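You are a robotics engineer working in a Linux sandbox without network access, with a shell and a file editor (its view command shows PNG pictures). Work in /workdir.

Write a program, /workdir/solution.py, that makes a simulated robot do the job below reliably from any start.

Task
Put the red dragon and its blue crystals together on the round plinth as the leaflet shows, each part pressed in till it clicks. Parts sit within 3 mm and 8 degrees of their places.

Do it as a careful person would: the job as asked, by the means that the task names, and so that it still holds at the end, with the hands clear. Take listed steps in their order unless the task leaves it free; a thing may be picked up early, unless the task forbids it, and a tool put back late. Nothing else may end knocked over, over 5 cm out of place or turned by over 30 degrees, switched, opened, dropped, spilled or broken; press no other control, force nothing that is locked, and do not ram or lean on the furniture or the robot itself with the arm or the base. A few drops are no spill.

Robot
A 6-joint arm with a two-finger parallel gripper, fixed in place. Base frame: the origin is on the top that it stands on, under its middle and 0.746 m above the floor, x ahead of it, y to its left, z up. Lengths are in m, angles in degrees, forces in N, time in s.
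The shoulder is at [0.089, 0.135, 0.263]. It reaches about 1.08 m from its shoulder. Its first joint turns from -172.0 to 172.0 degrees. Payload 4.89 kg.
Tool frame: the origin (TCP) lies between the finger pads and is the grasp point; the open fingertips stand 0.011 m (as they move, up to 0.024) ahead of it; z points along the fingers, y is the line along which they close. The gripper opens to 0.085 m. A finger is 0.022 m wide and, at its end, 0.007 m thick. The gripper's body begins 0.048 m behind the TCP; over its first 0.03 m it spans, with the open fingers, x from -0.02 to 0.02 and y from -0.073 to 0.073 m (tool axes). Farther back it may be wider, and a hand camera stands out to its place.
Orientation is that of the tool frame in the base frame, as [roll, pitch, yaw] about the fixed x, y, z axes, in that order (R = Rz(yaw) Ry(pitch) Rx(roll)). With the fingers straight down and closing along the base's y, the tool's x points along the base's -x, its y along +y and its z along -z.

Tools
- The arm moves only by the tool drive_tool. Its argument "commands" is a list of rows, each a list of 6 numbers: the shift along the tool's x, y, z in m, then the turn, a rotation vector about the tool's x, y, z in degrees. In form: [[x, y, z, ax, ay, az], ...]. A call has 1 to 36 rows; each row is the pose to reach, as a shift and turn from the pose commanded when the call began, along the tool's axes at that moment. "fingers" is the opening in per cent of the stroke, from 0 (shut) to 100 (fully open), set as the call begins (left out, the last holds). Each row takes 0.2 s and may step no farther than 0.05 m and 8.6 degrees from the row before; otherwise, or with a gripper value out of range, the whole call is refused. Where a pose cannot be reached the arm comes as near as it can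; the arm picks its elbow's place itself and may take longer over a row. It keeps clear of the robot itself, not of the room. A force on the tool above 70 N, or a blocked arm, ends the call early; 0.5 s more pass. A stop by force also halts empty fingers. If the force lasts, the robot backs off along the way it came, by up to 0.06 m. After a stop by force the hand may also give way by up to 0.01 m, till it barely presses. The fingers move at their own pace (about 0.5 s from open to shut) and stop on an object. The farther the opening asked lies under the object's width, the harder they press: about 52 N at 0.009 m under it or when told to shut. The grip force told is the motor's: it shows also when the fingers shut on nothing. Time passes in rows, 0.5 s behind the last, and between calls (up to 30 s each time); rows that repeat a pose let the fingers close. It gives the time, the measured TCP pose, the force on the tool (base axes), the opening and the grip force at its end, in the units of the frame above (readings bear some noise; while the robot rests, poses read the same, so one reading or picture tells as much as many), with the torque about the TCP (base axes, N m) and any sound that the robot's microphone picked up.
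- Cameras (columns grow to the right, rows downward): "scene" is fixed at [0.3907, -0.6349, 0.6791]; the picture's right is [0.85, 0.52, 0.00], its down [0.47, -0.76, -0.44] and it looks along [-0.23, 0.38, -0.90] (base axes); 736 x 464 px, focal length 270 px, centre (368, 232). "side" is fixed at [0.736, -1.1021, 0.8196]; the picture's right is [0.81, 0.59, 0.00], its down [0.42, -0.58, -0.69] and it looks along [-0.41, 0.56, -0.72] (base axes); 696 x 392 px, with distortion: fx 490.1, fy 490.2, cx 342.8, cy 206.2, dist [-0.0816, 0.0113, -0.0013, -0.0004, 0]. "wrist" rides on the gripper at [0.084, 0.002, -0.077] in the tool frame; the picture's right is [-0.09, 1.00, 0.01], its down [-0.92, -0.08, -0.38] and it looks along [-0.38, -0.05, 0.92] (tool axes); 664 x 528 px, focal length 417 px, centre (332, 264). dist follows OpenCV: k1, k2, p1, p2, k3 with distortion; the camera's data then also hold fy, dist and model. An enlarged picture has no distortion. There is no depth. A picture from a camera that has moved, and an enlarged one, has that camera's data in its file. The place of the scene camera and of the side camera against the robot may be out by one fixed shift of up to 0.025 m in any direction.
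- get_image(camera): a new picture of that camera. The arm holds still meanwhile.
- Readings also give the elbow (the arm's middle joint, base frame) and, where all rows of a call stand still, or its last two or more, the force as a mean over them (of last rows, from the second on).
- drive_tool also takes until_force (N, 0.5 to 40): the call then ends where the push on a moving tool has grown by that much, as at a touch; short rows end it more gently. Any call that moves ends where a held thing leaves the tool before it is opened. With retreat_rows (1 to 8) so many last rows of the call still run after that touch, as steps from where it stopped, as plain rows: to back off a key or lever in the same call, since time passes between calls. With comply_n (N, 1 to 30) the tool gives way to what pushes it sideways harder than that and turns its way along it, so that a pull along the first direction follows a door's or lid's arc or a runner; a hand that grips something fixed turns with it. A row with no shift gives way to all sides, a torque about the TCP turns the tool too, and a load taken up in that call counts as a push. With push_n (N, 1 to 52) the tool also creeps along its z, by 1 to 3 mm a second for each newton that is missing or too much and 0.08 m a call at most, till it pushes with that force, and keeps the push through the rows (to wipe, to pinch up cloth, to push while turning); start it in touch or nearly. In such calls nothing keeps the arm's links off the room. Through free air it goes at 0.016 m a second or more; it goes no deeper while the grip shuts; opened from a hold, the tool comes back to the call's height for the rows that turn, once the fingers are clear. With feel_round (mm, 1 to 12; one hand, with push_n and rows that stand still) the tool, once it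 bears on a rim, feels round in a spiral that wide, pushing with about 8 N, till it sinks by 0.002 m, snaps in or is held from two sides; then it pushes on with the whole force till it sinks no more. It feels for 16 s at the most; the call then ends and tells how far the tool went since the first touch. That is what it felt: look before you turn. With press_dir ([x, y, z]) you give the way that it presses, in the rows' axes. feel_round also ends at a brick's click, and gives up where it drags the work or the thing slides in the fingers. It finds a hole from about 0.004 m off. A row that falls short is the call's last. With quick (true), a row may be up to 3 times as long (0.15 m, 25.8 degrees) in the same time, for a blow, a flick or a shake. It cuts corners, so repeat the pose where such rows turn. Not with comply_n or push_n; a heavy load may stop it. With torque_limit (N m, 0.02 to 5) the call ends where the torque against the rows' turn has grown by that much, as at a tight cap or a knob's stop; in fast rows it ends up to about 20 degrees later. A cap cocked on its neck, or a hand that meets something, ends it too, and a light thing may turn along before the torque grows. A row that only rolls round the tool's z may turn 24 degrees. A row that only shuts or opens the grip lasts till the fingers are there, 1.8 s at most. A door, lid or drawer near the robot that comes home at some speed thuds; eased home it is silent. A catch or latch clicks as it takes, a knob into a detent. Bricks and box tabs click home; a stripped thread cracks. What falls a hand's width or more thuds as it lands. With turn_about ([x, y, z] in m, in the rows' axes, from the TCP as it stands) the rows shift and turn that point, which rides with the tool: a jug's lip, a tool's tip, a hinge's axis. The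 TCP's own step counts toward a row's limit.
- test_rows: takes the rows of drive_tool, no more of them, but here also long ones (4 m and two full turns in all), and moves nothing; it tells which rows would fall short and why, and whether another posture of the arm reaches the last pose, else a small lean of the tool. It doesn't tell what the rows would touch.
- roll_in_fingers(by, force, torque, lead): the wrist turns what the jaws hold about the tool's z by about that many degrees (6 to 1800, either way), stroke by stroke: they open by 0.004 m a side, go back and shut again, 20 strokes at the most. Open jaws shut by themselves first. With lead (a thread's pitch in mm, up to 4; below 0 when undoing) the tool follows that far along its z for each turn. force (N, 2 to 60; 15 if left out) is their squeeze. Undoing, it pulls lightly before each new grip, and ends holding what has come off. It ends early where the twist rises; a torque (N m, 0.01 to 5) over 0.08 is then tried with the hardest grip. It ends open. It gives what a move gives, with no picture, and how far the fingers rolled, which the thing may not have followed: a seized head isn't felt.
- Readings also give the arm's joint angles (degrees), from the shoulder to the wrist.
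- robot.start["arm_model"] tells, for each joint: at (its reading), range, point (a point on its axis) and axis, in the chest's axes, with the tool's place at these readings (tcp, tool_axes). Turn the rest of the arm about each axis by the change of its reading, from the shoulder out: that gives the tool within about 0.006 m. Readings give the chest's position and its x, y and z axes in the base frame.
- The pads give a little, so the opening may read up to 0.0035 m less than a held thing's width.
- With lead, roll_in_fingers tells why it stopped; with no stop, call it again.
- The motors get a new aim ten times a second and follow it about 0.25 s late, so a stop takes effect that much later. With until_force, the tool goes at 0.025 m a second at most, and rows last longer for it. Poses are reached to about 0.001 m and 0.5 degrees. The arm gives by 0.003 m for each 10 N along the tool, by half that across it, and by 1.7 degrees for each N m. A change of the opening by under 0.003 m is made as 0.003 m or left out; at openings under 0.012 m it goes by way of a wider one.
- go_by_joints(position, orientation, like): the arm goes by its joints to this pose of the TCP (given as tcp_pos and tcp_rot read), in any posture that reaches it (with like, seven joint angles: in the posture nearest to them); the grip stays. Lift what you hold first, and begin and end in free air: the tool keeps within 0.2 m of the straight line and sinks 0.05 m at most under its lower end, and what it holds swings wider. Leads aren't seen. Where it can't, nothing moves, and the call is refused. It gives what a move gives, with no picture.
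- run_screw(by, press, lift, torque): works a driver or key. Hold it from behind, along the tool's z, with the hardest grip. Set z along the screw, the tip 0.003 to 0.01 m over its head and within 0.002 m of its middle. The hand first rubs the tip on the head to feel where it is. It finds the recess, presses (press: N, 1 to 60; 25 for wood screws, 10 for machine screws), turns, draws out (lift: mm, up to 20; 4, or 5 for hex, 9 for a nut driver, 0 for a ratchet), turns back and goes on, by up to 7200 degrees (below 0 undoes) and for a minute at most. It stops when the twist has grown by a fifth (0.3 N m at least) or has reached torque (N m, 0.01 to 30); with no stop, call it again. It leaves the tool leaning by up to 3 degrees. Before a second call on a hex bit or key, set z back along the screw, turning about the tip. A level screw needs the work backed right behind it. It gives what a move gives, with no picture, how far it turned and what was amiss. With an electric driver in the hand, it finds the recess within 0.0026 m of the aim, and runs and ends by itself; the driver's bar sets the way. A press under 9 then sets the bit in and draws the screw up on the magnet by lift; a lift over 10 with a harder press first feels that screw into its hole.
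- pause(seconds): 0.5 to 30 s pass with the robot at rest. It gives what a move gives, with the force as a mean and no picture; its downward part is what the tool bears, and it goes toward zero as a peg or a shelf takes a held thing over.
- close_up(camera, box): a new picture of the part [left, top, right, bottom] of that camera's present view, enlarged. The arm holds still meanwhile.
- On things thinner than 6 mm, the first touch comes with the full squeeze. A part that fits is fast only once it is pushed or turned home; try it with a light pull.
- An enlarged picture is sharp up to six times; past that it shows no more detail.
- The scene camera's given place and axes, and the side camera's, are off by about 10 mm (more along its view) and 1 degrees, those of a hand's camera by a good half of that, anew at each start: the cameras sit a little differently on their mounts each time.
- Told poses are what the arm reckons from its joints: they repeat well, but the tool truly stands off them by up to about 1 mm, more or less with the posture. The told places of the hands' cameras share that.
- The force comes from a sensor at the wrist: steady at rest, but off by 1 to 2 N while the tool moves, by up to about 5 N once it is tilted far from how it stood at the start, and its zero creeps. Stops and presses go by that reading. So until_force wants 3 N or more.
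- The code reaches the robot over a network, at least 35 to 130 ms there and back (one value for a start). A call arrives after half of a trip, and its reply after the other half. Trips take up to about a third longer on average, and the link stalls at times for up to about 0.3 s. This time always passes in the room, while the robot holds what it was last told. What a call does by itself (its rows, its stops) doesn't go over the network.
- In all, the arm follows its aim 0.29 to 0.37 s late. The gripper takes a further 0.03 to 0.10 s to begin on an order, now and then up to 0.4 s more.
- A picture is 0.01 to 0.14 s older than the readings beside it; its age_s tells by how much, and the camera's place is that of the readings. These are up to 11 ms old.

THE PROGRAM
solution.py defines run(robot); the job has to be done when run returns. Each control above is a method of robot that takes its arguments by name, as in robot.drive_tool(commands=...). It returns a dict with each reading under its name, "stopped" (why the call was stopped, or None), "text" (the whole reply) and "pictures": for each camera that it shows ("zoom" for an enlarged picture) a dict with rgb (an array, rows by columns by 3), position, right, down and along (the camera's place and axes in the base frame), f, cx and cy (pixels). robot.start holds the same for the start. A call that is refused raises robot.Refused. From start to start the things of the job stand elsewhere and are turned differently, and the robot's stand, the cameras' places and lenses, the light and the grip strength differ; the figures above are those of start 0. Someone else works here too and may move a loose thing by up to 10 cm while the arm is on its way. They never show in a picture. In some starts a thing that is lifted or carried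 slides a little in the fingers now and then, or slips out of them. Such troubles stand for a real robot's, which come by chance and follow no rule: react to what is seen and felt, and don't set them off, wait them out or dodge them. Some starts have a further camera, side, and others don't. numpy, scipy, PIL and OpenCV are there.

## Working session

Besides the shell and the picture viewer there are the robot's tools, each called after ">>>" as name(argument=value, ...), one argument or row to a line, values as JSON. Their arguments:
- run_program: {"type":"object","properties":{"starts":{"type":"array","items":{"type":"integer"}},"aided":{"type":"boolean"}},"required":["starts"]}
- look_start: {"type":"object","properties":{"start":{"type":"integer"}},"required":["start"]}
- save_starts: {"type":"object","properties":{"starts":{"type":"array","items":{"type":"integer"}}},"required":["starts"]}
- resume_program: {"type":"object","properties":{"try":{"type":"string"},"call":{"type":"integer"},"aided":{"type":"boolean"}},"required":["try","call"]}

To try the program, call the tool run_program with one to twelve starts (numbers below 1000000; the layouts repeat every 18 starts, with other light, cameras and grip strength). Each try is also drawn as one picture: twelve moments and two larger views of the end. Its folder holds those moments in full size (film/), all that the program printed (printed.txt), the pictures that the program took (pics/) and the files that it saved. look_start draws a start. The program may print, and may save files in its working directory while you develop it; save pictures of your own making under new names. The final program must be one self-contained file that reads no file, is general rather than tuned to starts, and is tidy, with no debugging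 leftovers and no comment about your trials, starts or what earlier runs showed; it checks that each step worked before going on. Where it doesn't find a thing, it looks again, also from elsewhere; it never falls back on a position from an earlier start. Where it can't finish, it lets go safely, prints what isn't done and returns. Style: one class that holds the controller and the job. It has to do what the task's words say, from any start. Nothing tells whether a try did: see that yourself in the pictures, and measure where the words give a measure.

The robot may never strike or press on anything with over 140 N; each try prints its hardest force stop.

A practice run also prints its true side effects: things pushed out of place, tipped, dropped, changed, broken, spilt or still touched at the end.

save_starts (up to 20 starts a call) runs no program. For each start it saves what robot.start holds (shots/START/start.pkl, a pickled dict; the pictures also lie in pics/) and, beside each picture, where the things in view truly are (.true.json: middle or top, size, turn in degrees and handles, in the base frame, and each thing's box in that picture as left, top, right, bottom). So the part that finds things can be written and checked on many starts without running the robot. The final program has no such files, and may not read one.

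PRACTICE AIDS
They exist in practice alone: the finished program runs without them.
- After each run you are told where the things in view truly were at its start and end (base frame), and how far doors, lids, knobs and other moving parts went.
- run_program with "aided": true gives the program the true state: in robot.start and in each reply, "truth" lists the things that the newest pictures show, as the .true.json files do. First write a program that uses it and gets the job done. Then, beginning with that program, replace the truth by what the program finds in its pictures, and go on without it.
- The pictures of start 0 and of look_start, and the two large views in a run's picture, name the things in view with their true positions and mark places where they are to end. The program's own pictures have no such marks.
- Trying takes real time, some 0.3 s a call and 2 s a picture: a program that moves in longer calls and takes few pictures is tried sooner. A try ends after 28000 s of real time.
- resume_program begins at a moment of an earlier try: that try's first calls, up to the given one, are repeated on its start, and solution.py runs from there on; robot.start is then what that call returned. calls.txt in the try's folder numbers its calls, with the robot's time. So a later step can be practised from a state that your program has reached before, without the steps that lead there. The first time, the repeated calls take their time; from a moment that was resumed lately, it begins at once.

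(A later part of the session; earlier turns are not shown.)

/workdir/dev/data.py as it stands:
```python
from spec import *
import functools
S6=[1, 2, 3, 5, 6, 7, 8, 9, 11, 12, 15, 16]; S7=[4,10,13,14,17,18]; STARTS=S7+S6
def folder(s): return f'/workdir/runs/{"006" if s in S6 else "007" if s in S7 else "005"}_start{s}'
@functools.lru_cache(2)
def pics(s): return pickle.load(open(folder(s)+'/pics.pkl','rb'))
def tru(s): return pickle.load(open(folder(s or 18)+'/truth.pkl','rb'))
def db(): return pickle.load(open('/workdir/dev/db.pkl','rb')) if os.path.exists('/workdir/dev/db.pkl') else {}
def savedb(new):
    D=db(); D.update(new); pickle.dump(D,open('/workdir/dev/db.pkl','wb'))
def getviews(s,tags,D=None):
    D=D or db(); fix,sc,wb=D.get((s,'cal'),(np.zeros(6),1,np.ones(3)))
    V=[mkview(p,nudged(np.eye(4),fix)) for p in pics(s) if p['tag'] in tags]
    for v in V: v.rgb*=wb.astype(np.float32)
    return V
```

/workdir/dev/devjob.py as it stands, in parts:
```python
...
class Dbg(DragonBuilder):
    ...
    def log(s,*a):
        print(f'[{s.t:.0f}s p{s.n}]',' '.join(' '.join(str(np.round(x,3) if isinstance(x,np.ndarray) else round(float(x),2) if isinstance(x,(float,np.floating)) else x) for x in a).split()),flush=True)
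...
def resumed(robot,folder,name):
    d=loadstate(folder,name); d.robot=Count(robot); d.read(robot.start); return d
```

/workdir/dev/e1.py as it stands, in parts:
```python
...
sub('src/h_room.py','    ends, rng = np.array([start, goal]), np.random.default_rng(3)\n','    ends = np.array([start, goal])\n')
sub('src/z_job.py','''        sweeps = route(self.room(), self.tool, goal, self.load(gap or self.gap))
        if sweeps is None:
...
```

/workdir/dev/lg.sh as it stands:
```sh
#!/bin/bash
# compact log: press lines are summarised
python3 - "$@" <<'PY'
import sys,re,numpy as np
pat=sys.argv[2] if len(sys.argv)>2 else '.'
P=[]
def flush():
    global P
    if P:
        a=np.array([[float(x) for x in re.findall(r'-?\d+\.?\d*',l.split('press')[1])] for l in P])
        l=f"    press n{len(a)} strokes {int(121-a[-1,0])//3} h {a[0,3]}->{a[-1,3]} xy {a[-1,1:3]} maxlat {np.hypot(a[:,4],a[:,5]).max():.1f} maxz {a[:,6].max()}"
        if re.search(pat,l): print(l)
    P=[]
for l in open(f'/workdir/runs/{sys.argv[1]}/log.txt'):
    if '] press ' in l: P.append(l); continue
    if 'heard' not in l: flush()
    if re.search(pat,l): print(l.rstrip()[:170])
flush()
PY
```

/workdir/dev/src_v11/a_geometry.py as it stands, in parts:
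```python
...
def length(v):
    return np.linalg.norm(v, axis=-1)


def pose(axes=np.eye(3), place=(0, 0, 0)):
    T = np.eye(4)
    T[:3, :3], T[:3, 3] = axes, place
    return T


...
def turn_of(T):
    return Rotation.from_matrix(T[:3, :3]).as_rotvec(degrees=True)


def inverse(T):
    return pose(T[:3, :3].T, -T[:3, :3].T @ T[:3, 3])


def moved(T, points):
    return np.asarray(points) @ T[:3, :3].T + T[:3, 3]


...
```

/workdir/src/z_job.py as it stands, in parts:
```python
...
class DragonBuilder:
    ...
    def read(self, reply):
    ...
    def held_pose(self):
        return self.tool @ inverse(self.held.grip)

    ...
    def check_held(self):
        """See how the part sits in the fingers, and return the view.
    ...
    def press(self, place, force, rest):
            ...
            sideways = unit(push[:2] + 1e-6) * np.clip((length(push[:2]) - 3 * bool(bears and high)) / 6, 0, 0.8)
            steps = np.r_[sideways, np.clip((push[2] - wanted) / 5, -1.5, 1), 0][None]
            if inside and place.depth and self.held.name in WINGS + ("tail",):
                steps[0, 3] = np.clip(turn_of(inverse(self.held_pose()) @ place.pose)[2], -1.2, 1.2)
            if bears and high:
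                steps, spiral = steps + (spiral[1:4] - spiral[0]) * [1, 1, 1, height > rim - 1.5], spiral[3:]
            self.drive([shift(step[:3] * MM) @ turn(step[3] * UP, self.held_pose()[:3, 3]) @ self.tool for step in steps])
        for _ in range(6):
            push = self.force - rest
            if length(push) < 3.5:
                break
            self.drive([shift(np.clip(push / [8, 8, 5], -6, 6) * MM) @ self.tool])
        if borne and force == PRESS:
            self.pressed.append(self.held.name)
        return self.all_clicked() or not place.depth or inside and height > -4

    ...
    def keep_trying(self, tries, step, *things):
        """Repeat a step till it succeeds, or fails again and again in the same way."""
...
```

```bash
cd /workdir && for s in 313 338 350 354 359 363 367 368 369 370 371 373; do echo == $s; dev/lg.sh 067_start$s | grep SEATED | grep -v " 0 \[" ; done
```

```text
== 313
[208s p39] SEATED crystal 1 [ 0. 0.1 -0. ] [ 0.1 0.1 -90.2]
[324s p55] SEATED body 1 [0.1 0.3 1.3] [ 0.3 -0. -0.1]
[363s p58] SEATED body 2 [ 0. 0.1 -0.2] [ 0.2 0. -0. ]
[591s p88] SEATED tail 2 [0.1 0.1 1.2] [ 0.1 -0.5 -0.2]
[633s p91] SEATED tail 3 [ 0. -0.2 -0.1] [ 0.2 0.2 -0.1]
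[707s p99] SEATED right wing 4 [ 0.2 0.1 -0.5] [ 0.1 0.1 -0.7]
[786s p107] SEATED left wing 5 [-0.3 0.1 -0.1] [0.1 0.1 0.7]
[920s p122] SEATED neck 6 [0.1 0.1 0. ] [ 0.2 -0.2 0.3]
[1067s p137] SEATED head 7 [ 0.2 -0.1 0.4] [-0.1 0.3 0.3]
== 338
[292s p52] SEATED crystal 1 [0.1 0. 0.2] [ 0.2 0.2 -90.4]
[447s p72] SEATED body 2 [-0.2 0.6 0.1] [0.4 0.1 0. ]
[630s p93] SEATED tail 3 [-0.1 -0.1 0.1] [0.4 0.1 0.2]
[695s p101] SEATED right wing 4 [ 0.2 0.1 -0.7] [ 0.1 -0. -3.3]
[774s p109] SEATED left wing 5 [-0.3 0.1 -0.4] [ 0. -0.1 -0.3]
[1035s p134] SEATED neck 6 [-0.1 0. 0.4] [ 0.4 -0.1 0.2]
[1213s p157] SEATED head 7 [ 0.2 0. -0.4] [ 0.4 -0.2 -0.3]
== 350
[265s p42] SEATED crystal 1 [-0.2 -0.1 -0.5] [ -0.4 -0.1 -179.9]
[389s p56] SEATED body 2 [-0. -0. 0.] [ 0.1 -0. 0. ]
[518s p73] SEATED tail 2 [ 0.4 -0.2 1. ] [ 0.1 -0.1 0.3]
[554s p76] SEATED tail 3 [ 0. -0.1 -0.1] [ 0.1 -0. -0.3]
[636s p84] SEATED right wing 4 [ 0.4 0.3 -0.5] [-0. -0. -0.3]
[808s p99] SEATED left wing 5 [-0.7 0.1 -1.1] [ 0.1 0.1 -0.1]
[963s p114] SEATED neck 6 [ 0. 0.2 -0.3] [ 0.2 -0. -0. ]
[1125s p129] SEATED head 7 [ 0. -0.3 0.1] [2. 0. 2.]
== 354
[248s p44] SEATED crystal 1 [-0.3 0.1 0.6] [-0. 0.1 88.3]
[382s p62] SEATED body 1 [-0.7 0. 1.7] [ 0.1 0. -0. ]
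[412s p65] SEATED body 2 [-0.4 0.4 0.4] [0.2 0.1 0.1]
[507s p79] SEATED tail 2 [0. 0.3 0.7] [ 0.4 -0.2 0.2]
[539s p82] SEATED tail 3 [ 0.1 -0.1 0.1] [ 0.1 -0.1 0.6]
[615s p90] SEATED right wing 4 [ 0.4 0.4 -0.4] [-0.1 -0.2 -0.3]
[702s p98] SEATED left wing 5 [-0.4 0.5 -0.3] [ 0.1 -0.1 1. ]
[848s p113] SEATED neck 6 [-0.1 0.1 -0.1] [ 0.2 -0.1 1. ]
[966s p128] SEATED head 7 [ 0.1 0.4 -0.3] [-0.1 -0.3 0.6]
== 359
[343s p51] SEATED crystal 1 [ 0.1 0.1 -0.3] [-0. -0.1 89.9]
[465s p67] SEATED body 1 [-0.3 0.5 1.1] [0.1 0. 0.1]
[497s p70] SEATED body 2 [0.2 0.3 0.1] [ 0.2 -0.1 0.1]
[689s p91] SEATED tail 2 [ 0.1 -0.2 1.1] [ 0. -0.3 -1.7]
[725s p94] SEATED tail 3 [ 0.3 -0. 0.3] [ 0.1 -0. 1.6]
[790s p102] SEATED right wing 4 [ 0.4 0.2 -0.7] [ 0.1 -0.1 -0.3]
[863s p110] SEATED left wing 5 [-0.3 0.1 -0.8] [-0. 0. 0.]
[986s p125] SEATED neck 6 [-0. 0.1 -0.1] [ 0.2 0.2 -0.3]
[1111s p140] SEATED head 7 [ 0. 0. -0.2] [ 0. -0.1 -0.3]
== 363
[359s p59] SEATED crystal 1 [-0.1 0. -0.2] [ -0.1 -0. -179.7]
[482s p75] SEATED body 1 [ 0.1 -0.1 1.1] [ 0.1 0. -0.3]
[520s p78] SEATED body 2 [-0.1 0.1 -0.2] [ 0.1 0.1 -0.1]
[797s p110] SEATED tail 3 [ 0. -0.2 -0.2] [-0.1 0.2 0.1]
[866s p118] SEATED right wing 4 [ 0.2 0.1 -0.8] [ 0. -0. -1.8]
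[1076s p146] SEATED left wing 5 [-0.3 0.1 -0.6] [ 0. 0. -0.2]
[1228s p163] SEATED neck 6 [-0.5 0.3 -0.1] [ 0.4 0.8 -1. ]
[1502s p194] SEATED head 7 [ 0.2 -0. -0. ] [-0.2 -0.5 -0.1]
== 367
[249s p43] SEATED crystal 1 [0. 0.2 0.3] [-0.1 0. 89.8]
[368s p59] SEATED body 1 [-0. -0.2 1.2] [-0. 0. -0.]
[406s p62] SEATED body 2 [-0.1 -0.2 0. ] [-0.2 0. -0.1]
[552s p77] SEATED tail 3 [-0. 0.3 0.4] [ 0.1 0. -0. ]
[620s p85] SEATED right wing 4 [ 0.2 0.2 -0.3] [-0. -0. -0.1]
[687s p93] SEATED left wing 5 [-0.3 0. -0.4] [-0. 0. 0.]
[838s p108] SEATED neck 6 [0. 0.1 0.1] [ 0.1 -0. 0.4]
[976s p123] SEATED head 7 [ 0. 0.2 -0.3] [ 0. -0. -0.1]
== 368
[280s p43] SEATED crystal 1 [-0.1 -0. -0.4] [ -0.1 0.3 -179.6]
[476s p67] SEATED body 2 [ 0. -0.2 0.4] [ 0. 0. -0.1]
[607s p89] SEATED tail 2 [0.1 0.1 1.6] [ 0.1 -0.3 0. ]
[643s p92] SEATED tail 3 [ 0.2 -0.3 -0.1] [ 0.1 -0.3 -0.3]
[720s p100] SEATED right wing 4 [ 0.3 0.3 -0.6] [ 0.2 0.1 -0.2]
[861s p115] SEATED left wing 5 [-0.5 0.2 -0.7] [-0. 0. -0.7]
[1001s p130] SEATED neck 6 [0.1 0.3 0.3] [0.4 0.1 0.4]
[1308s p167] SEATED head 7 [0.2 0. 0.1] [ 0.1 0.1 -0.3]
== 369
[296s p50] SEATED crystal 1 [-0.2 0.1 0.2] [ -0.1 -0. -90.3]
[491s p74] SEATED body 2 [-0.3 0.4 0.2] [ 0.1 0.2 -0.1]
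[612s p90] SEATED tail 2 [0.2 0.2 1. ] [-0.2 -0. -1.4]
[648s p93] SEATED tail 3 [ 0. -0.3 -0.1] [-0.3 0.3 0.2]
[716s p101] SEATED right wing 4 [ 0.2 0.4 -0.6] [ 0.1 -0.1 -1.2]
[785s p109] SEATED left wing 5 [-0.5 0.5 -0.6] [ 0.1 0. -0.1]
[918s p124] SEATED neck 6 [-0.1 0.2 0.2] [ 0.2 -0. -0.3]
[1057s p139] SEATED head 7 [ 0.1 -0.3 -0.1] [ 0.8 -0. 1. ]
== 370
[253s p45] SEATED crystal 1 [-0.1 -0.1 0.1] [ 0.2 0. -0.3]
[374s p61] SEATED body 1 [ 0.1 -0.1 0.4] [ 0.2 -0. -0.4]
[406s p64] SEATED body 2 [ 0.2 -0.1 0.4] [ 0.1 -0.1 -0.1]
[497s p74] SEATED tail 2 [-0.2 -0.3 1.2] [ 0.3 -0.1 -0. ]
[530s p77] SEATED tail 3 [ 0.2 -0.4 0.5] [0.1 0.2 0.6]
[601s p85] SEATED right wing 4 [ 0.3 0.2 -0.2] [ 0.2 -0. -0.5]
[677s p93] SEATED left wing 5 [-0.2 0.1 -0.6] [0.1 0. 0.2]
[1148s p142] SEATED neck 6 [ 0.1 -0.3 0.3] [ 0.1 0. -0.1]
[1281s p157] SEATED head 7 [-0.1 -0.2 0.1] [ 0. 0.4 -0.3]
== 371
[206s p39] SEATED crystal 1 [0. 0. 0.] [ -0.1 -0.2 179.7]
[427s p63] SEATED body 2 [ 0.1 -0.3 0.1] [-0.1 -0. 0.1]
[598s p85] SEATED tail 2 [ 0.3 -0.3 1. ] [-0.1 -0. 0.6]
[641s p88] SEATED tail 3 [ 0.1 -0.1 -0. ] [ 0.1 -0.3 -0.1]
[952s p130] SEATED right wing 4 [ 0.3 0.3 -0.7] [ 0.1 -0. -0.9]
[1026s p138] SEATED left wing 5 [-0.4 0.4 -0.7] [ 0.2 -0. 0.1]
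[1169s p153] SEATED neck 6 [0. 0. 0.1] [ 0.3 -0.1 0.6]
[1310s p168] SEATED head 7 [ 0.2 -0.1 0.2] [-0.3 -1.2 0.1]
== 373
[288s p44] SEATED crystal 1 [ 0.3 0.3 -0.3] [-0. -0. 0.6]
[491s p64] SEATED body 2 [ 0.1 0.1 -0.1] [ 0.1 0. -0. ]
[728s p93] SEATED tail 2 [-0.1 -0.5 1. ] [-0.2 -0.1 -0.2]
[778s p96] SEATED tail 3 [ 0.1 -0.2 -0.1] [-0.1 0.1 -0. ]
[861s p104] SEATED right wing 4 [ 0.5 0.3 -0.4] [ 0.1 -0.2 -0.3]
[936s p112] SEATED left wing 5 [-0.5 0.3 -0.9] [-0. 0. -0.5]
[1090s p127] SEATED neck 6 [0. 0.2 0.2] [ 0.1 0. -0.6]
[1278s p148] SEATED head 7 [ 0. 0. -0.4] [0.2 0.5 0.2]
```

```bash
cd /workdir && cat dev/lg.sh; ls runs/067_start338; grep -n "checkpoint right wing" -A32 runs/067_start338/log.txt 2>/dev/null | cut -c1-170 || true
```

```text
#!/bin/bash
# compact log: press lines are summarised
python3 - "$@" <<'PY'
import sys,re,numpy as np
pat=sys.argv[2] if len(sys.argv)>2 else '.'
P=[]
def flush():
    global P
    if P:
        a=np.array([[float(x) for x in re.findall(r'-?\d+\.?\d*',l.split('press')[1])] for l in P])
        l=f"    press n{len(a)} strokes {int(121-a[-1,0])//3} h {a[0,3]}->{a[-1,3]} xy {a[-1,1:3]} maxlat {np.hypot(a[:,4],a[:,5]).max():.1f} maxz {a[:,6].max()}"
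        if re.search(pat,l): print(l)
    P=[]
for l in open(f'/workdir/runs/{sys.argv[1]}/log.txt'):
    if '] press ' in l: P.append(l); continue
    if 'heard' not in l: flush()
    if re.search(pat,l): print(l.rstrip()[:170])
flush()
PY
calls.txt
film
film.png
log.txt
printed.txt
solution.py
state_body.pkl
state_crystal.pkl
state_head.pkl
state_left_wing.pkl
state_neck.pkl
state_right_wing.pkl
state_tail.pkl
views
184:[630s p93] === checkpoint right wing call 440
185-[634s p94] plinth check 0.8 doubted []
186-[644s p96] locate right wing 0.83 [0. 0.069] up [ 0.03 -0. 1. ]
187-[644s p96] plan right wing 2.37 ['plinth'] () False
188-[650s p96] grasp 0 z [ 0.26 0. -0.97] tilt 17.0
189-[650s p97] pregrasp 0.88 [-0.1 0.1 -0.1]
190-[654s p97] gripped 12.9 12.19 [ 1.6 1.9 -0.7]
191-[657s p98] in hand 0.78 [ 0. -0.2 0. ] [-0.5 0.3 -0.6] gap 12.9
192-[665s p98] carried to plinth 0.22 up [0. 0. 1.] tilt 15.0
193-[666s p99] in hand 0.76 [0.2 0.1 0.1] [-0.2 -0.3 0.1] gap 12.9
194-[666s p99] aim 0.81 [ 0.3 -0.2 -0.1] -0.02
195-[670s p99] press 121 [-0.1 -0.2 7.8] [-0.2 -1.2 0.3]
196-[671s p99] press 121 [-0.3 -0.2 7.9] [ 0.5 -1.1 2.4]
197-[672s p99] press 121 [-0.3 -0.3 6.8] [ 0.6 -0.4 0.7]
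198-[673s p99] press 121 [-0.1 -0.2 4.8] [0.3 0. 0.7]
199-[674s p99] press 121 [-0.1 -0.2 3.6] [0.1 0.1 0.3]
200-[675s p99] press 121 [ 0. -0.4 2.5] [0.1 0.2 0.5]
201-[676s p99] press 121 [-0.4 -0.6 0.9] [0.4 0.6 0.8]
202-[676s p99] press 121 [-0.5 -0.6 0.9] [1. 0.3 3.1]
203-[677s p99] press 121 [-0.8 -0.8 0.7] [ 1.4 -0.1 7.8]
204-[678s p99] press 121 [-0.9 -0.7 0.6] [ 0.7 -1.1 10.4]
205-[679s p99] press 121 [-0.9 -0.7 0.6] [ 1.8 -1. 15. ]
206-[679s p99] heard: snap [-7.5, 1.5, 6.4]
207-[680s p99] press 121 [-0.7 -0.5 -0.6] [2.2 6.7 7.3]
208-[691s p99] TRUE dragon wing [ 0.116 -0.329 0.062] -> [ 0.21 -0.614 0.126] 100.0 0
209-[695s p101] locate right wing 0.8 [0.001 3.193] up [0. 0. 1.]
210-[695s p101] plinth after 0.8 [ 0.3 -0.3 -0. ]
211-[695s p101] SEATED right wing 4 [ 0.2 0.1 -0.7] [ 0.1 -0. -3.3]
212-[695s p101] === checkpoint left wing call 493
213-[698s p102] plinth check 0.83 doubted []
214-[708s p104] locate left wing 0.86 [0. 0.198] up [-0.03 -0. 1. ]
215-[708s p104] plan left wing 1.22 ['plinth'] () False
216-[718s p104] grasp 0 z [ 0.26 0. -0.97] tilt 13.0
```

```bash
cd /workdir && awk 'NR>=455 && NR<=495' runs/067_start338/calls.txt | cut -c1-260; grep -n "checkpoint right wing" -A32 runs/067_start363/log.txt | cut -c1-170
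```

```text
455 650.3 s close_up
456 652.9 s drive_tool
457 654.4 s drive_tool
458 655.6 s drive_tool
459 657.3 s drive_tool
460 657.4 s close_up
461 660.3 s drive_tool
462 661.5 s drive_tool
463 663.7 s drive_tool
464 664.6 s drive_tool
465 665.9 s drive_tool
466 666.0 s close_up
467 667.5 s drive_tool
468 668.4 s drive_tool
469 670.4 s drive_tool
470 671.2 s drive_tool
471 672.1 s drive_tool
472 673.0 s drive_tool
473 673.9 s drive_tool
474 674.8 s drive_tool
475 675.6 s drive_tool
476 676.5 s drive_tool
477 677.4 s drive_tool
478 678.3 s drive_tool
479 679.1 s drive_tool
480 680.0 s drive_tool
481 680.9 s drive_tool
482 681.8 s drive_tool
483 682.6 s drive_tool
484 683.5 s drive_tool
485 685.0 s drive_tool
486 686.7 s drive_tool
487 688.7 s drive_tool
488 690.0 s drive_tool
489 690.9 s drive_tool
490 691.0 s close_up
491 693.7 s drive_tool
492 694.6 s drive_tool
493 694.6 s close_up
494 696.9 s drive_tool
495 697.8 s drive_tool
218:[797s p110] === checkpoint right wing call 529
219-[802s p111] plinth check 0.85 doubted []
220-[812s p113] locate right wing 0.85 [0. 0.202] up [ 0.03 -0. 1. ]
221-[812s p113] plan right wing 2.19 ['plinth'] () False
222-[819s p113] grasp 0 z [-0. 0. -1.] tilt 2.0
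223-[819s p114] pregrasp 0.89 [ 0.1 -0. -0.2]
224-[824s p114] gripped 12.5 11.88 [-0.9 -0.6 -0.2]
225-[827s p115] in hand 0.79 [-0.1 -0.2 0.1] [-0.4 0.4 -0.2] gap 12.5
226-[834s p115] carried to plinth 0.08 up [-0. 0. 1.] tilt 1.0
227-[835s p116] in hand 0.78 [-0.1 0.2 0.2] [ 0.1 0.2 -0.6] gap 12.5
228-[835s p116] aim 0.86 [ 0.2 0. -0. ] -0.1
229-[841s p116] press 121 [-0.4 0. 1.2] [-0. 0.5 -0.1]
230-[842s p116] press 121 [-0.4 -0. 1.2] [0.5 0.3 2.2]
231-[843s p116] press 121 [-0.5 -0. 1.1] [ 0.3 -1.2 7.4]
232-[844s p116] press 121 [-0.6 -0.2 1.1] [0.5 1.6 9.2]
233-[845s p116] press 121 [-0.6 -0.4 1. ] [-0. 0.5 13.6]
234-[846s p116] press 121 [-0.7 -0.2 0.8] [ 0.7 0.1 16. ]
235-[847s p116] press 121 [-0.8 -0.4 0.7] [ 1.5 0.7 20.6]
236-[848s p116] press 121 [-1.4 -0.4 0.4] [ 1. 0.2 22. ]
237-[848s p116] press 121 [-1.5 -0.5 0.3] [-0.3 0.4 24.8]
238-[848s p116] heard: snap [-5.0, -2.1, 28.9]
239-[849s p116] press 121 [-0.6 -0.2 -0.9] [ 4.6 1.8 29. ]
240-[861s p116] TRUE dragon wing [0.326 0.179 0.057] -> [0.613 0.207 0.119] 177.0 0
241-[866s p118] locate right wing 0.83 [0.001 2.047] up [0. 0. 1.]
242-[866s p118] plinth after 0.84 [ 0. 0.1 -0.1]
243-[866s p118] SEATED right wing 4 [ 0.2 0.1 -0.8] [ 0. -0. -1.8]
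244-[866s p118] === checkpoint left wing call 579
245-[869s p119] plinth check 0.84 doubted []
246-[878s p121] locate left wing 0.85 [0. 0.027] up [-0.03 -0. 1. ]
247-[878s p121] plan left wing 0.4 ['plinth'] () False
248-[887s p121] grasp 0 z [ 0.26 0. -0.97] tilt 13.0
249-[887s p122] pregrasp 0.85 [ 0. -0. 0.3]
250-[891s p122] gripped 12.5 11.88 [-0.4 -0.7 -0.5]
```

```bash
cd /workdir && cp -r src dev/src_v12 && cat dev/mkresume.sh dev/sol_dev.py dev/devjob.py; grep -n "PLAY\b *=\|STAND_OFF *=\|^SEATS" -A3 src/*.py | head -40
```

```text
#!/bin/bash
# usage: mkresume.sh folder "name"
cat > /workdir/solution.py <<EOT
import sys,resource; sys.path.insert(0,'/workdir/dev')
from devjob import *
def run(robot):
    sys.stdout,out=open('log.txt','w'),sys.stdout
    try:
        d=resumed(robot,'$1','$2')
        for name in list(SEATS)[list(SEATS).index('$2'):]:
            d.checkpoint(name); d.keep_trying(50,d.advance,name)
        print('done')
    except Exception: traceback.print_exc(file=sys.stdout)
    sys.stdout.flush(); sys.stdout=out; L=open('log.txt').readlines()
    print(L[-1][:150].strip(),'| setbacks',sum('SETBACK' in l for l in L))
EOT
import sys,resource; sys.path.insert(0,'/workdir/dev')
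from devjob import *
def run(robot):
    sys.stdout,out=open('log.txt','w'),sys.stdout
    try: Dbg(Count(robot)).run()
    except Exception: traceback.print_exc(file=sys.stdout)
    sys.stdout.flush(); sys.stdout=out; L=open('log.txt').readlines()
    print(L[-1][:150].strip(),'| setbacks',sum('SETBACK' in l for l in L),'MB',resource.getrusage(0).ru_maxrss//1000,'cpu',round(time.process_time()))
from data import *
import traceback
class Dbg(DragonBuilder):
    n=0; tag=''
    def read(s,r):
        s.t=r.get('t'); s.reply=r; super().read(r)
    def log(s,*a):
        print(f'[{s.t:.0f}s p{s.n}]',' '.join(' '.join(str(np.round(x,3) if isinstance(x,np.ndarray) else round(float(x),2) if isinstance(x,(float,np.floating)) else x) for x in a).split()),flush=True)
    def note(s,r,o):
        why=r['stopped'] or ' '.join(l for l in r['text'].split('\n') if 'out of reach' in l)
        if why and o.get('until_force',10)>=10: s.log('stopped',r['tcp_pos'],r['tcp_rot'],r['wrist_force'],r['moment'],str(why)[:200])
        for l in r['text'].split('\n'):
            if 'heard' in l: s.log(l,r['wrist_force'])
    def keep(s,v):
        tr=getattr(s.robot,'truth',None) or []; old=s.__dict__.setdefault('tr',{})
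        for t in tr:
            n=t['name']; c=np.array(t['centre']); L=old.setdefault(n,[])
            if not s.held and all(length(c-x)>0.004 for x in L[-(2 if 'wing' in n else 1):]):
                if len(L)>=(2 if 'wing' in n else 1) and not ('wing' in n and any(length(c-x)<0.004 for x in L)): s.log('TRUE',n,L[-1],'->',c,t['yaw'],t.get('tilt'))
                L.append(c)
        v.truth=tr
        os.makedirs('views',exist_ok=True); s.n+=1; v.n=s.n
        pickle.dump(dict(vars(v),rgb=v.rgb.astype(np.uint8),cover=None,colours=None,tag=s.tag,state=s.state()),open(f'views/{s.n:03d}.pkl','wb'))
    def state(s): return {k:v for k,v in vars(s).items() if k not in('robot','lens','reply','log')}
def loadview(folder,n,state=None):
    v=Record(**pickle.load(open(f'/workdir/runs/{folder}/views/{n:03d}.pkl','rb'))); st=state or v.state
    v.rgb=v.rgb.astype(np.float32)*(st['white'][v.kind] if isinstance(st['white'],dict) else st['white']); v.pose=nudged(v.told,st['camera_error'])
    v.cover=render(v,hand_mesh(v.gap,slice(5)),v.tool)[1].astype(np.float32); v.colours=(v.cover<0)*0; return v
def offline(state):
    d=Dbg.__new__(Dbg); d.rng=np.random.default_rng(3); d.__dict__.update(state); return d
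def startno(): return int(os.getcwd().split('start')[-1])
NM={'wing':'right wing','wing2':'left wing'}
def from_db(s):
    D=db(); d=Dbg.__new__(Dbg); d.rng=np.random.default_rng(3); d.t=0; d.scale=D[s,'cal'][1]; d.table=D[s,'plinth'][2,3]; d.sizes={'stand':1.0}; d.mounted=[]; d.held=None; d.failures={n:[] for n in SEATS}; d.gap=0.085
    d.poses={'stand':np.eye(4),**{NM.get(n,n):D[s,n] for n in ['plinth','crystal','body','tail','wing','wing2','neck','head'] if (s,n) in D}}
    yaw=heading(d.poses['left wing'][:3,3]-d.poses['right wing'][:3,3])
    for w,r in zip(WINGS,RACKS): d.poses[r]=level([*d.poses[w][:2,3],d.table],yaw)
    t=tru(s).get('leaflet')
    d.poses['leaflet'],d.sizes['leaflet']=D[s,'leaflet'] if (s,'leaflet') in D else (level(t['centre'][:2]+[d.table],t['yaw']),t['size'][0]/.424) if t else (d.poses[RACKS[0]]@shift([.19,.25,0]),1.0)
    d.footprints=np.array([d.poses[n][:3,3] for n in SEATS if n in d.poses]); return d
class Count:
    def __init__(s,r): s.r=r; s.calls=0; s.truth=None; s.start=r.start; s.Refused=r.Refused
    def __getattr__(s,k):
        def f(**kw):
            s.calls+=1; r=getattr(s.r,k)(**kw); s.truth=r.get('truth'); return r
        return f
def _cp(s,name):
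    pickle.dump(dict(s.state(),lens=s.lens),open(f'state_{name.replace(" ","_")}.pkl','wb')); s.log('=== checkpoint',name,'call',s.robot.calls); s.tag=name
    if name==getattr(s,'stop_at',None): raise RuntimeError('dev stop')
Dbg.checkpoint=_cp
def loadstate(folder,name):
    d=offline(pickle.load(open(f'/workdir/runs/{folder}/state_{name.replace(" ","_")}.pkl','rb'))); d.stop_at=None; d.pressed=[]; d.dragged_from=[]; d.clicks=len(d.mounted); return d
def resumed(robot,folder,name):
    d=loadstate(folder,name); d.robot=Count(robot); d.read(robot.start); return d
src/b_shapes.py:130:SEATS = {"crystal": (37.7, -51.3, 20.7), "body": (0, 8.4, 20.7), "tail": (0, 43.9, 81.6),
src/b_shapes.py-131-         "right wing": (-14.65, 6.3, 92.1), "left wing": (14.65, 6.3, 92.1), "neck": (0, -23, 96.3),
src/b_shapes.py-132-         "head": (0, -31.4, 142.5)}
--
src/i_grasp.py:4:PLAY = 8 * MM
src/i_grasp.py:5:STAND_OFF = 0.035
src/i_grasp.py-6-
src/i_grasp.py-7-
src/i_grasp.py-8-def round_holds(a, b, width, cost, sides=range(0, 180, 20)):
```

```bash
cd /workdir && python3 - <<'E'
import sys; sys.path.insert(0,'dev')
s=open('src/z_job.py').read()
s=s.replace("""            push = self.force - rest
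            if length(push) < 3.5:
""","""            push = self.force - rest
            self.log("   ease", (moved(inverse(place.pose), self.held_pose()[:3, 3]) / MM).round(1), turn_of(inverse(place.pose) @ self.held_pose()).round(1), (push @ place.pose[:3, :3]).round(1), self.reply["moment"], [t["yaw"] for t in self.robot.truth or [] if "wing" in t["name"]])  #DEV
            if length(push) < 3.5:
""")
open('src/z_job.py','w').write(s)
E
cat > solution.py <<'EOT'
import sys,resource; sys.path.insert(0,'/workdir/dev')
from devjob import *
def run(robot):
    sys.stdout,out=open('log.txt','w'),sys.stdout
    try:
        d=resumed(robot,'067_start338','right wing')
        rel=d.release
        def release():
            d.log('before release'); g=d.held.grip; d.check_held(); d.log([ (t['centre'],t['yaw']) for t in d.robot.truth if 'wing' in t['name']]); d.held.grip=g; rel()
        Dbg.release=lambda s:release()
        d.keep_trying(50,d.advance,'right wing')
        print('done')
    except Exception: traceback.print_exc(file=sys.stdout)
    sys.stdout.flush(); sys.stdout=out; print(open('log.txt').read())
EOT
```

```text
(no output)
```

>>> resume_program(
  try="067_start338",
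  call=440,
  aided=true,
)

```text
start 338: the program ran to its end; ended at 693 s after 47 calls; force stops 0; side effects: none; picture: runs/068_start338/film.png
truly, at the start (base frame, m): dragon plinth middle [0.207, -0.551, 0.01], turned 103.0 degrees; crystal cluster middle [0.216, -0.229, 0.006], turned 83.0 degrees; dragon body middle [0.243, -0.883, 0.021], turned -17.0 degrees; dragon tail middle [0.407, -0.798, 0.017], turned -143.0 degrees; dragon wing middle [0.153, -0.808, 0.062], turned 94.0 degrees; dragon wing middle [0.116, -0.329, 0.062], turned 94.0 degrees; dragon neck middle [0.076, -0.541, 0.006], turned -95.0 degrees; dragon head middle [0.356, -0.609, 0.006], turned 123.0 degrees
truly, at the end (base frame, m): dragon plinth middle [0.207, -0.551, 0.01], turned 103.0 degrees; crystal cluster middle [0.246, -0.506, 0.039], turned -78.0 degrees; dragon body middle [0.198, -0.553, 0.051], turned 103.0 degrees; dragon tail middle [0.135, -0.552, 0.103], turned 103.0 degrees; dragon wing middle [0.21, -0.614, 0.126], turned 100.0 degrees; dragon wing middle [0.116, -0.329, 0.062], turned 94.0 degrees; dragon neck middle [0.076, -0.541, 0.006], turned -95.0 degrees; dragon head middle [0.356, -0.609, 0.006], turned 123.0 degrees; leaflet middle [-0.105, -0.509, 0.126], turned 99.0 degrees
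[634s p94] plinth check 0.81 doubted []
[645s p96] locate right wing 0.84 [0. 0.107] up [ 0.03 -0. 1. ]
[645s p96] plan right wing 2.37 ['plinth'] () False
[651s p96] grasp 0 z [ 0.26 0. -0.97] tilt 17.0
[651s p97] pregrasp 0.89 [ 0.2 -0.2 -0. ]
[656s p97] gripped 12.9 12.19 [ 0.4 1.8 -0.3]
[658s p98] in hand 0.75 [ 0.5 0.2 -0. ] [-0.7 -0.2 -0.3] gap 12.9
[666s p98] carried to plinth 0.23 up [0. 0. 1.] tilt 15.0
[667s p99] in hand 0.78 [0.1 0.2 0.1] [ 0.2 -0.3 0.2] gap 12.9
[667s p99] aim 0.78 [ 0.3 -0.1 -0.1] 0.01
[674s p99] press 121 [ 0. -0.1 0.6] [-0.4 -0.2 0.5]
[674s p99] press 121 [ 0.1 -0.1 0.6] [-2.6 -1.5 2.4]
[675s p99] press 121 [-0.1 -0. 0.4] [ 0.2 -0.7 8.1]
[676s p99] press 121 [-0.5 -0.5 0.4] [ 0.1 -0.9 10.5]
[677s p99] press 121 [-0.5 -0.7 0.3] [-0.1 0.2 14.7]
[677s p99] heard: snap [-0.3, 3.2, 14.5]
[678s p99] press 121 [-0.1 -0.2 -0.7] [ 2.1 -0.8 15.2]
[678s p99] ease [-0.1 -0.2 -0.7] [-0.2 -0.4 -0.2] [ 2.1 -0.8 15.2] [0.07, -0.16, 0.06] [100.0, 94.0]
[679s p99] ease [-0.2 -0.2 -0.7] [-0.1 -0.3 -0.2] [0. 1.9 7.4] [0.1, -0.22, 0.05] [100.0, 94.0]
[680s p99] ease [-0.1 -0.2 -0.6] [-0.1 -0.3 -0.2] [-0.3 1.9 5.1] [0.03, -0.21, 0.06] [100.0, 94.0]
[681s p99] ease [-0.1 -0.2 -0.6] [-0.1 -0.3 -0.2] [-0.3 -0.4 2.8] [0.02, -0.21, 0.04] [100.0, 94.0]
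[681s p99] before release
[681s p100] in hand 0.77 [0.1 0. 0. ] [-0.3 -0.1 -0.6] gap 12.9
[681s p100] [([0.21, -0.614, 0.126], 100.0), ([0.116, -0.329, 0.062], 94.0)]
[689s p100] TRUE dragon wing [ 0.116 -0.329 0.062] -> [ 0.21 -0.614 0.126] 100.0 0
[693s p102] locate right wing 0.81 [0. 3.199] up [0. 0. 1.]
[693s p102] plinth after 0.78 [ 0.2 -0.3 0. ]
[693s p102] SEATED right wing 4 [ 0.2 0. -0.3] [ 0.1 -0.1 -3.4]
done
```

```bash
cd /workdir && cat dev/t15.py; ls runs/068_start338/views; sed -n 1,140p src/i_grasp.py
```

```text
from devjob import *
# usage: folder scale n n ...   (n negative: no overlay)
f=sys.argv[1]; ims=[]
for n in map(int,sys.argv[3:]):
    v=loadview(f,abs(n)); d=offline(v.state)
    things={k:T for k,T in d.poses.items() if k!='stand'}
    if d.held: things[d.held.name]=v.tool@inverse(d.held.grip)
    if n>0 and things: ims.append(overlay(v,[(joined([d.model(k).mesh for k in things],list(things.values())),np.eye(4))]))
    else: ims.append(v.rgb.clip(0,255).astype(np.uint8))
mont(ims,min(len(ims),3 if len(ims)!=4 else 2),'/workdir/v/a.png',float(sys.argv[2]))
094.pkl
095.pkl
096.pkl
097.pkl
098.pkl
099.pkl
100.pkl
101.pkl
102.pkl
# ---------------------------------------------------------------- grasps and regrasps

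OPEN = 0.085
PLAY = 8 * MM
STAND_OFF = 0.035


def round_holds(a, b, width, cost, sides=range(0, 180, 20)):
    """Holds from many sides on the middle of a round limb that runs from a to b."""
    along = unit(np.subtract(b, a))
    across = unit([1, 0, 0] - along * along[0])
    return [(np.add(a, b) / 2, moved(turn(along * k), across), width, cost, False) for k in sides]


# Where a part can be held: middle, closing line, width (mm), cost, and whether the hold can press it home.
PEG_HOLDS = [((0, 0, -7), axis, 7.5, 5, False) for axis in ((1, 0, 0), (0, 1, 0))]
HOLDS = {
    "crystal": [((0, 0, z), axis, 21, cost, True) for axis in ((1, 0, 0), (0, 1, 0)) for z, cost in ((11, 0), (16.5, 0.7))]
               + round_holds((0, 0, 37), (0, 0, 45), 10.5, 3) + [((0, 0, 25), (0, 0, 1), 50, 5, False)],
    "body": [((0, -2.1, 63), (1, 0, 0), 46.5, 0, True)] + [hold for x in BOTH for hold in (
        ((16 * x, -2.1, 67), (0, 1, 0), 16, 1, False), ((17 * x, -2.1, 35.7), (0, 0, 1), 71.4, 1, False),
        ((24 * x, 39, 4.7), (0, 0, 1), 9.5, 4, False))],
    "tail": [((0, 0.5, 7), (1, 0, 0), 20.5, 0, True)] + round_holds((0, 0, 2), (0, 1, 12), 20.5, 1, (-40, -20, 20, 40))
            + round_holds((-0.1, 20.9, 23.4), (1.7, 35.6, 23.2), 15.4, 0.5, (*range(-90, 61, 15), 84))
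            + round_holds((1.2, 35.6, 23.1), (6.6, 49.4, 23.6), 13.4, 3)
            + round_holds((19.5, 63.8, 29.9), (32.6, 68.8, 45.5), 10, 6.5, (-40, -20, 0))
            + round_holds((6.8, 50, 23.2), (18.4, 63.2, 29.6), 11.4, 12) + PEG_HOLDS,
    "neck": [((0, -8.3, 38), (1, 0, 0), 19.5, 0, True), ((0, -8.3, 38), (0, 1, 0), 19.5, 0.5, True),
             ((0, -4, 21), (1, 0, 0), 21.3, 0.5, True), ((0, -4.6, 23), (0, 1, 0.3), 20.3, 1, True),
             ((0, -2, 18), (0, 0, 1), 56.7, 3, False)]
            + round_holds((0, -3, 18), (0, -6, 28), 21, 4) + PEG_HOLDS,
    "head": [((0, -3.5, 14), (1, 0, 0), 25, 0, True), ((0, -18, 14), (0, 1, -0.1), 58.3, 2, False)]
            + round_holds((0, -22, 16), (0, -40, 14.2), 14, 2) + PEG_HOLDS
            + [hold for x in BOTH for hold in round_holds((8.5 * x, 8, 25), (10.4 * x, 16, 32.7), 5.2, 4)],
}
for wing, x in zip(WINGS, (-1, 1)):
    HOLDS[wing] = [((5 * x, 1, 39), (0, 1, 0), 13, 0, True), ((10.7 * x, 0.2, 62), (0, 1, 0), 12.3, 2, False),
                   ((0, 0, 3), (1, 0, 0), 16, 2, False)] + PEG_HOLDS
    HOLDS[wing] += round_holds((3.1 * x, 0.8, 28), (7 * x, 1, 48), 13, 2)

# Which way is up, in a part's axes, when it rests on a table.
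RESTS = {
    "crystal": [(0, 0, 1), (1, 0, 0), (-1, 0, 0), (0, 1, 0), (0, -1, 0)],
    "body": [(0, 0, 1), (0.99, 0, -0.15), (-0.99, 0, -0.15)],
    "tail": [(0.97, -0.22, 0.11), (0.78, -0.06, -0.61)],
    "neck": [(0.99, -0.08, -0.09), (-0.99, -0.08, -0.09), (0, -0.96, -0.29)],
    "head": [(0.94, 0.19, 0.27), (-0.94, 0.19, 0.27), (0.97, 0.18, -0.15), (-0.97, 0.18, -0.15)],
    **{wing: [(0.05 * x, -1, -0.03), (-0.13 * x, 0.99, -0.01)] for wing, x in zip(WINGS, (-1, 1))},
}


@cache
def bulk_of(name, scale):
    """Points on a part, without its small trimmings."""
    solids = [solid for solid in filled(SOLIDS[name])
              if solid[1] != YELLOW and not (solid[1] == IVORY and len(solid[3]) == 2)]
    return surface(mesh_of(solids, scale), 1.5 * MM)


@cache
def grasps_of(name, scale):
    """Every way to hold a part: the tool's pose in the part's axes, the width, the cost and the hold's number."""
    cloud, found = cloud_of(bulk_of(name, scale), 1.5 * MM), []
    on_pad = [(depth, 0) for depth in (2, 3.2, 4.4, 5.5, 6.8, 9, 13)] + [
        (depth, aside * side) for depth, aside in ((2, 8), (3, 4), (5, 6), (7, 4), (10, 7)) for side in BOTH]
    roll, depth, aside = np.array([(np.radians(roll), *place) for roll in range(0, 360, 15) for place in on_pad]).T
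    for number, (middle, axis, width, cost, firm) in enumerate(HOLDS[name]):
        y, width = unit(axis), width * scale * MM
        down = unit(np.cross(y, np.cross(y, [1e-3, 0, 1])))
        z = np.outer(np.cos(roll), down) + np.outer(np.sin(roll), np.cross(y, down))
        T = np.tile(np.eye(4), (len(z), 1, 1))
        T[:, :3, :3] = np.stack([np.cross(y, z), y + 0 * z, z], -1)
        T[:, :3, 3] = (np.multiply(middle, scale) + T[:, :3, 0] * aside[:, None] + z * depth[:, None]) * MM
        T[:, :3, 3] -= z * fingertip(width)
        keep = np.arange(len(T))
        for play, back, least in ((0, 0, -1.6), (PLAY, 0, -0.3), (PLAY, 0.01, 1), (PLAY, 0.025, 1)):
            balls = carried(T[keep] @ shift(-back * UP), hand_balls(width + play))
            keep = keep[distance_to(cloud, balls, 2 * MM) > least * MM]
        cost = cost + 9 * np.exp(-(np.minimum(depth, 11 - abs(aside)) / 4.7) ** 2) + 0.04 * abs(aside)
        # The camera, on the tool's x side, sees little of a part that hangs away from it.
        shown = ((shape_of(name, scale).heart - T[:, :3, 3]) * T[:, :3, 0]).sum(1) / MM
        for side in BOTH:
            blind = firm * np.clip(-0.15 * side * shown - 1.8, 0, 2)
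            found += [(T[k] * [side, side, 1, 1], width, cost[k] + blind[k], firm, number) for k in keep]
    return Record(**dict(zip(("pose", "width", "cost", "firm", "hold"), map(np.array, zip(*found)))))


def hold_costs(room, place, grips, widths, thorough):
    """How awkward it is to hold a part at a place in each way; only thorough costs regard what stands around."""
    T = place @ grips
    slack = joint_room(joints_at(T))
    cost = np.where(slack > 1, (angle(T[:, :3, 2], -UP) / 60) ** 3 + 2 * np.exp(-abs(slack) / 8), np.inf)
    cost[T[:, 2, 2] > 0.1] = np.inf
    for width in np.unique(widths):
        some = np.flatnonzero((widths == width) & (cost < np.inf))
        balls = hand_balls(width + PLAY) + [0, 0, fingertip(width) - fingertip(width + PLAY), 0]
        clear = (T[some, 2, :3] @ balls[:, :3].T - balls[:, 3]).min(1) + T[some, 2, 3] - room.table
        for rise, back in ((0, 0), (0, STAND_OFF), (0.025, 0), (0, 0.015), (0.012, 0)) if thorough else ():
            free = clear > MM
            beside = shift(rise * UP) @ T[some[free]] @ shift(-back * UP)
            clear[free] = np.minimum(clear[free], clearance(room, beside, balls, 8 * MM))
        cost[some] += np.where(clear > MM, 2 * np.exp((1 - np.clip(clear / MM, 1, 8)) / 2), np.inf)
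    return cost


def plan_moves(room, grasps, start, places, fit_to_end, doubts):
    """Find the cheapest chain of grasps and places that takes a part from its start to a place that is a goal.

    Returns each first grasp's total cost, and notes at each place the cost that is left from there."""
    first = hold_costs(room, start, grasps.pose, grasps.width, True) + grasps.cost + doubts
    goals, fees = np.flatnonzero([place.goal for place in places]), np.array([place.fee for place in places])
    if np.isinf(first).all() or not len(goals):
        return first + np.inf
    costs = np.array([hold_costs(room, place.pose, grasps.pose, grasps.width, False) for place in places], np.float32)
    checked = set()
    while True:
        ending = costs[goals] + fees[goals, None]
        holding, target = np.where(fit_to_end, ending.min(0), np.inf), goals[ending.argmin(0)]
        done = np.ones(len(target), bool)
        for _ in range(5):
            taking = costs + (holding + grasps.cost + doubts + 3).astype(np.float32)
            left = taking.min(1) + fees
            putting = costs + left[:, None].astype(np.float32)
            better = putting.min(0) < holding
            holding, target = np.minimum(holding, putting.min(0)), np.where(better, putting.argmin(0), target)
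            done &= ~better
        chain = [(first + holding).argmin()]
        while len(chain) < 6 and not done[chain[-1]]:
            chain.append(taking[target[chain[-1]]].argmin())
        unchecked = set(target[chain]) - checked
        if not unchecked or np.isinf(first + holding).all():
            plan_moves.chain, plan_moves.checked = target[chain], len(checked)  #DEV
            for place, cost in zip(places, left):
                place.left = cost
            return first + holding
        for k in unchecked:
            costs[k] = hold_costs(room, places[k].pose, grasps.pose, grasps.width, True)
        checked |= unchecked
```

```bash
cd /workdir && cat src/d_edges.py
```

```text
# ---------------------------------------------------------------- fitting a mesh's edges to pictures

def redness(rgb):
    return np.log((rgb[..., 0] + 10.0) / (rgb[..., 1] + 10.0))


def blueness(rgb):
    return np.log((rgb[..., 2] + 10.0) / (rgb[..., 0] + 10.0))


def sample(image, pixels):
    pixels = np.asarray(pixels, np.float32)
    return cv2.remap(image, pixels[..., 0], pixels[..., 1], cv2.INTER_LINEAR, borderMode=cv2.BORDER_REPLICATE)


def visible_edges(view, mesh, T, most=700):
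    """Points on the edges that the mesh shows in a view, with the outward normal in the picture."""
    shown, near = render(view, mesh, T)
    patch = np.where(shown < 0, -1, mesh.patches[shown])
    inner, outer = [], []
    for step in np.eye(2, dtype=int):
        jump = abs(np.roll(near, -step, (0, 1)) - near)
        jump -= np.roll(jump, step, (0, 1)) + np.roll(jump, -step, (0, 1))
        differs = (patch != np.roll(patch, -step, (0, 1))) | (jump > 4 * MM * near * near)
        at = np.argwhere(differs[6:-6, 6:-6]) + 6
        mine = (near[tuple(at.T)] >= near[tuple((at + step).T)])[:, None]
        inner.append(np.where(mine, at, at + step))
        outer.append(np.where(mine, at + step, at))
    inner, outer = np.concatenate(inner), np.concatenate(outer)
    chosen = np.random.default_rng(0).permutation(len(inner))[:2 * most]
    inner, outer, spacing = inner[chosen], outer[chosen], max(len(inner) / (2 * most), 1)
    within, beyond, depth = patch[tuple(inner.T)], patch[tuple(outer.T)], 1 / near[tuple(inner.T)]
    window = np.argwhere(np.ones((7, 7))) - 3
    window = window[length(window) < 3.7]
    around = tuple((inner[:, None] + window).transpose(2, 0, 1))
    farther = near[around] < (1 / depth + near[tuple(outer.T)])[:, None] / 2
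    inside = (patch[around] == within[:, None]) & ~(farther & (within == beyond)[:, None])
    outside = (patch[around] == beyond[:, None]) & ~inside
    normal = (outside * 1.0 - inside) @ window
    ground = np.where(np.isin(view.colours[tuple(outer.T)], (RED, SKIN)), RED, NOTHING)
    colour = np.c_[mesh.colours[within], np.where(beyond < 0, ground, mesh.colours[beyond])]
    keep = (length(normal) > 42) & ((unit(normal) * (outer - inner)).sum(1) > 0.7) & (colour != VAGUE).all(1)
    keep &= ~(view.cover[around] * (depth[:, None] - 2 * MM) > 1).any(1)
    points = view.pose[:3, 3] + rays(view, (inner + outer)[:, ::-1] / 2) * depth[:, None]
    return Record(points=moved(np.linalg.inv(T), points)[keep], normals=unit(normal)[keep, ::-1], colours=colour[keep],
                  pixel=np.median(np.r_[depth, 0.3]) / view.f, spacing=spacing)


def match_edges(view, edges, pixels, reach):
    """Where the picture has each edge, searched along its normal, and how sure that is (0 to 1)."""
    half = int(reach) + 5
    steps = np.arange(-half, half + 1)
    line = pixels[:, None] + edges.normals[:, None] * steps[:, None]
    along = (edges.normals[:, ::-1] * [1, -1])[:, None]
    profile = sum(sample(view.rgb, line + along * k) for k in (-1.5, 0, 1.5)) / 3
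    slope = length(ndimage.gaussian_filter1d(profile, 1.0, 1, order=1))

    def fall(feature):
        return -5 * ndimage.gaussian_filter1d(feature, 2.0, 1, order=1)

    score = slope / (slope + 5)
    for colour, feature in ((RED, redness(profile) / 0.2), (BLUE, blueness(profile) / 0.3),
                            (HOLE, -np.log(profile.sum(2) + 20) / 0.1)):
        side = (edges.colours == colour) @ [1, -1]
        if colour == RED:
            side = side * ~np.isin(edges.colours, (SKIN, HOLE)).any(1)
        score *= np.where(side[:, None] == 0, 1, np.clip(fall(feature) * side[:, None], 0.03, 1))
    peak = (slope >= np.roll(slope, 1, 1)) & (slope > np.roll(slope, -1, 1)) & (abs(steps) <= reach + 1)
    best = (score * peak / (1 + (steps / reach) ** 2)).argmax(1).clip(1, 2 * half - 1)
    row = np.arange(len(best))
    a, b, c = (slope[row, best + k] for k in (-1, 0, 1))
    offset = steps[best] + np.clip(0.5 * (c - a) / np.maximum(2 * b - a - c, 1e-6), -1, 1)
    return pixels + edges.normals * offset[:, None], np.clip((score * peak)[row, best] * 2.2 - 0.3, 0, 1)


def fit_edges(views, mesh, placed, doubt, reaches):
    """Refine the unknowns x of placed(x, k), the mesh's transform into the axes of view k.

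    doubt holds each unknown's standard deviation about zero, reaches the search widths in mm.
    Returns x, and the share and the length in pixels of the edges that are where they should be."""
    x, prior = np.zeros(len(doubt)), np.diag(1.0 / np.square(doubt))
    for stage, reach in enumerate(reaches):
        if stage % 2 == 0:
            edges = [visible_edges(view, mesh, view.pose @ placed(x, k)) for k, view in enumerate(views)]
        terms = []
        for k, (view, edge) in enumerate(zip(views, edges)):
            if len(edge.points) < 20:
                continue
            pixels = np.array([to_pixels(view, moved(placed(x + d, k), edge.points))
                               for d in np.eye(len(x) + 1, len(x), -1) * 1e-3])
            width = max(2.5, reach * MM / edge.pixel)
            found, sure = match_edges(view, edge, pixels[0], width)
            terms.append((((pixels[1:] - pixels[0]) * edge.normals).sum(2).T / 1e-3,
                          ((found - pixels[0]) * edge.normals).sum(1), sure,
                          *np.outer([width, max(1.0, 0.3 * MM / edge.pixel), edge.spacing], np.ones(len(sure)))))
        if not terms:
            return x, 0.0, 0.0
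        slopes, misses, sure, width, close, spacing = map(np.concatenate, zip(*terms))
        step = np.zeros(len(x))
        for softness in (0.6, 0.4, 0.25, 0.25):
            weight = 0.1 * sure / (1 + ((misses - slopes @ step) / (softness * width)) ** 2) / close ** 2
            normal = slopes.T @ (slopes * weight[:, None]) + prior
            step = np.linalg.solve(normal, slopes.T @ (weight * misses) - prior @ x)
        x = x + step
    matched = (sure > 0.15) & (abs(misses - slopes @ step) < close)
    return x, matched.mean(), matched @ spacing


def refine(views, shape, T, reaches=(3, 2, 1.2, 0.8, 0.5), doubt=(10, 10, 10, 20, 20, 20)):
    """The pose near T at which a shape's edges fit the views best."""
    cameras = [inverse(view.pose) for view in views]
    x, share, support = fit_edges(
        views, shape.mesh,
        lambda x, k: shift(np.r_[x[6 + 2 * k:][:2], 0] * MM) @ cameras[k] @ nudged(T, x, shape.middle),
        np.r_[doubt, np.repeat([view.doubt for view in views], 2)], reaches)
    return Record(pose=nudged(T, x, shape.middle), share=share, support=support)
```

```bash
cd /workdir/dev && python3 t15.py 068_start338 1 97 98 99 100
```

```text
(no output)
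```

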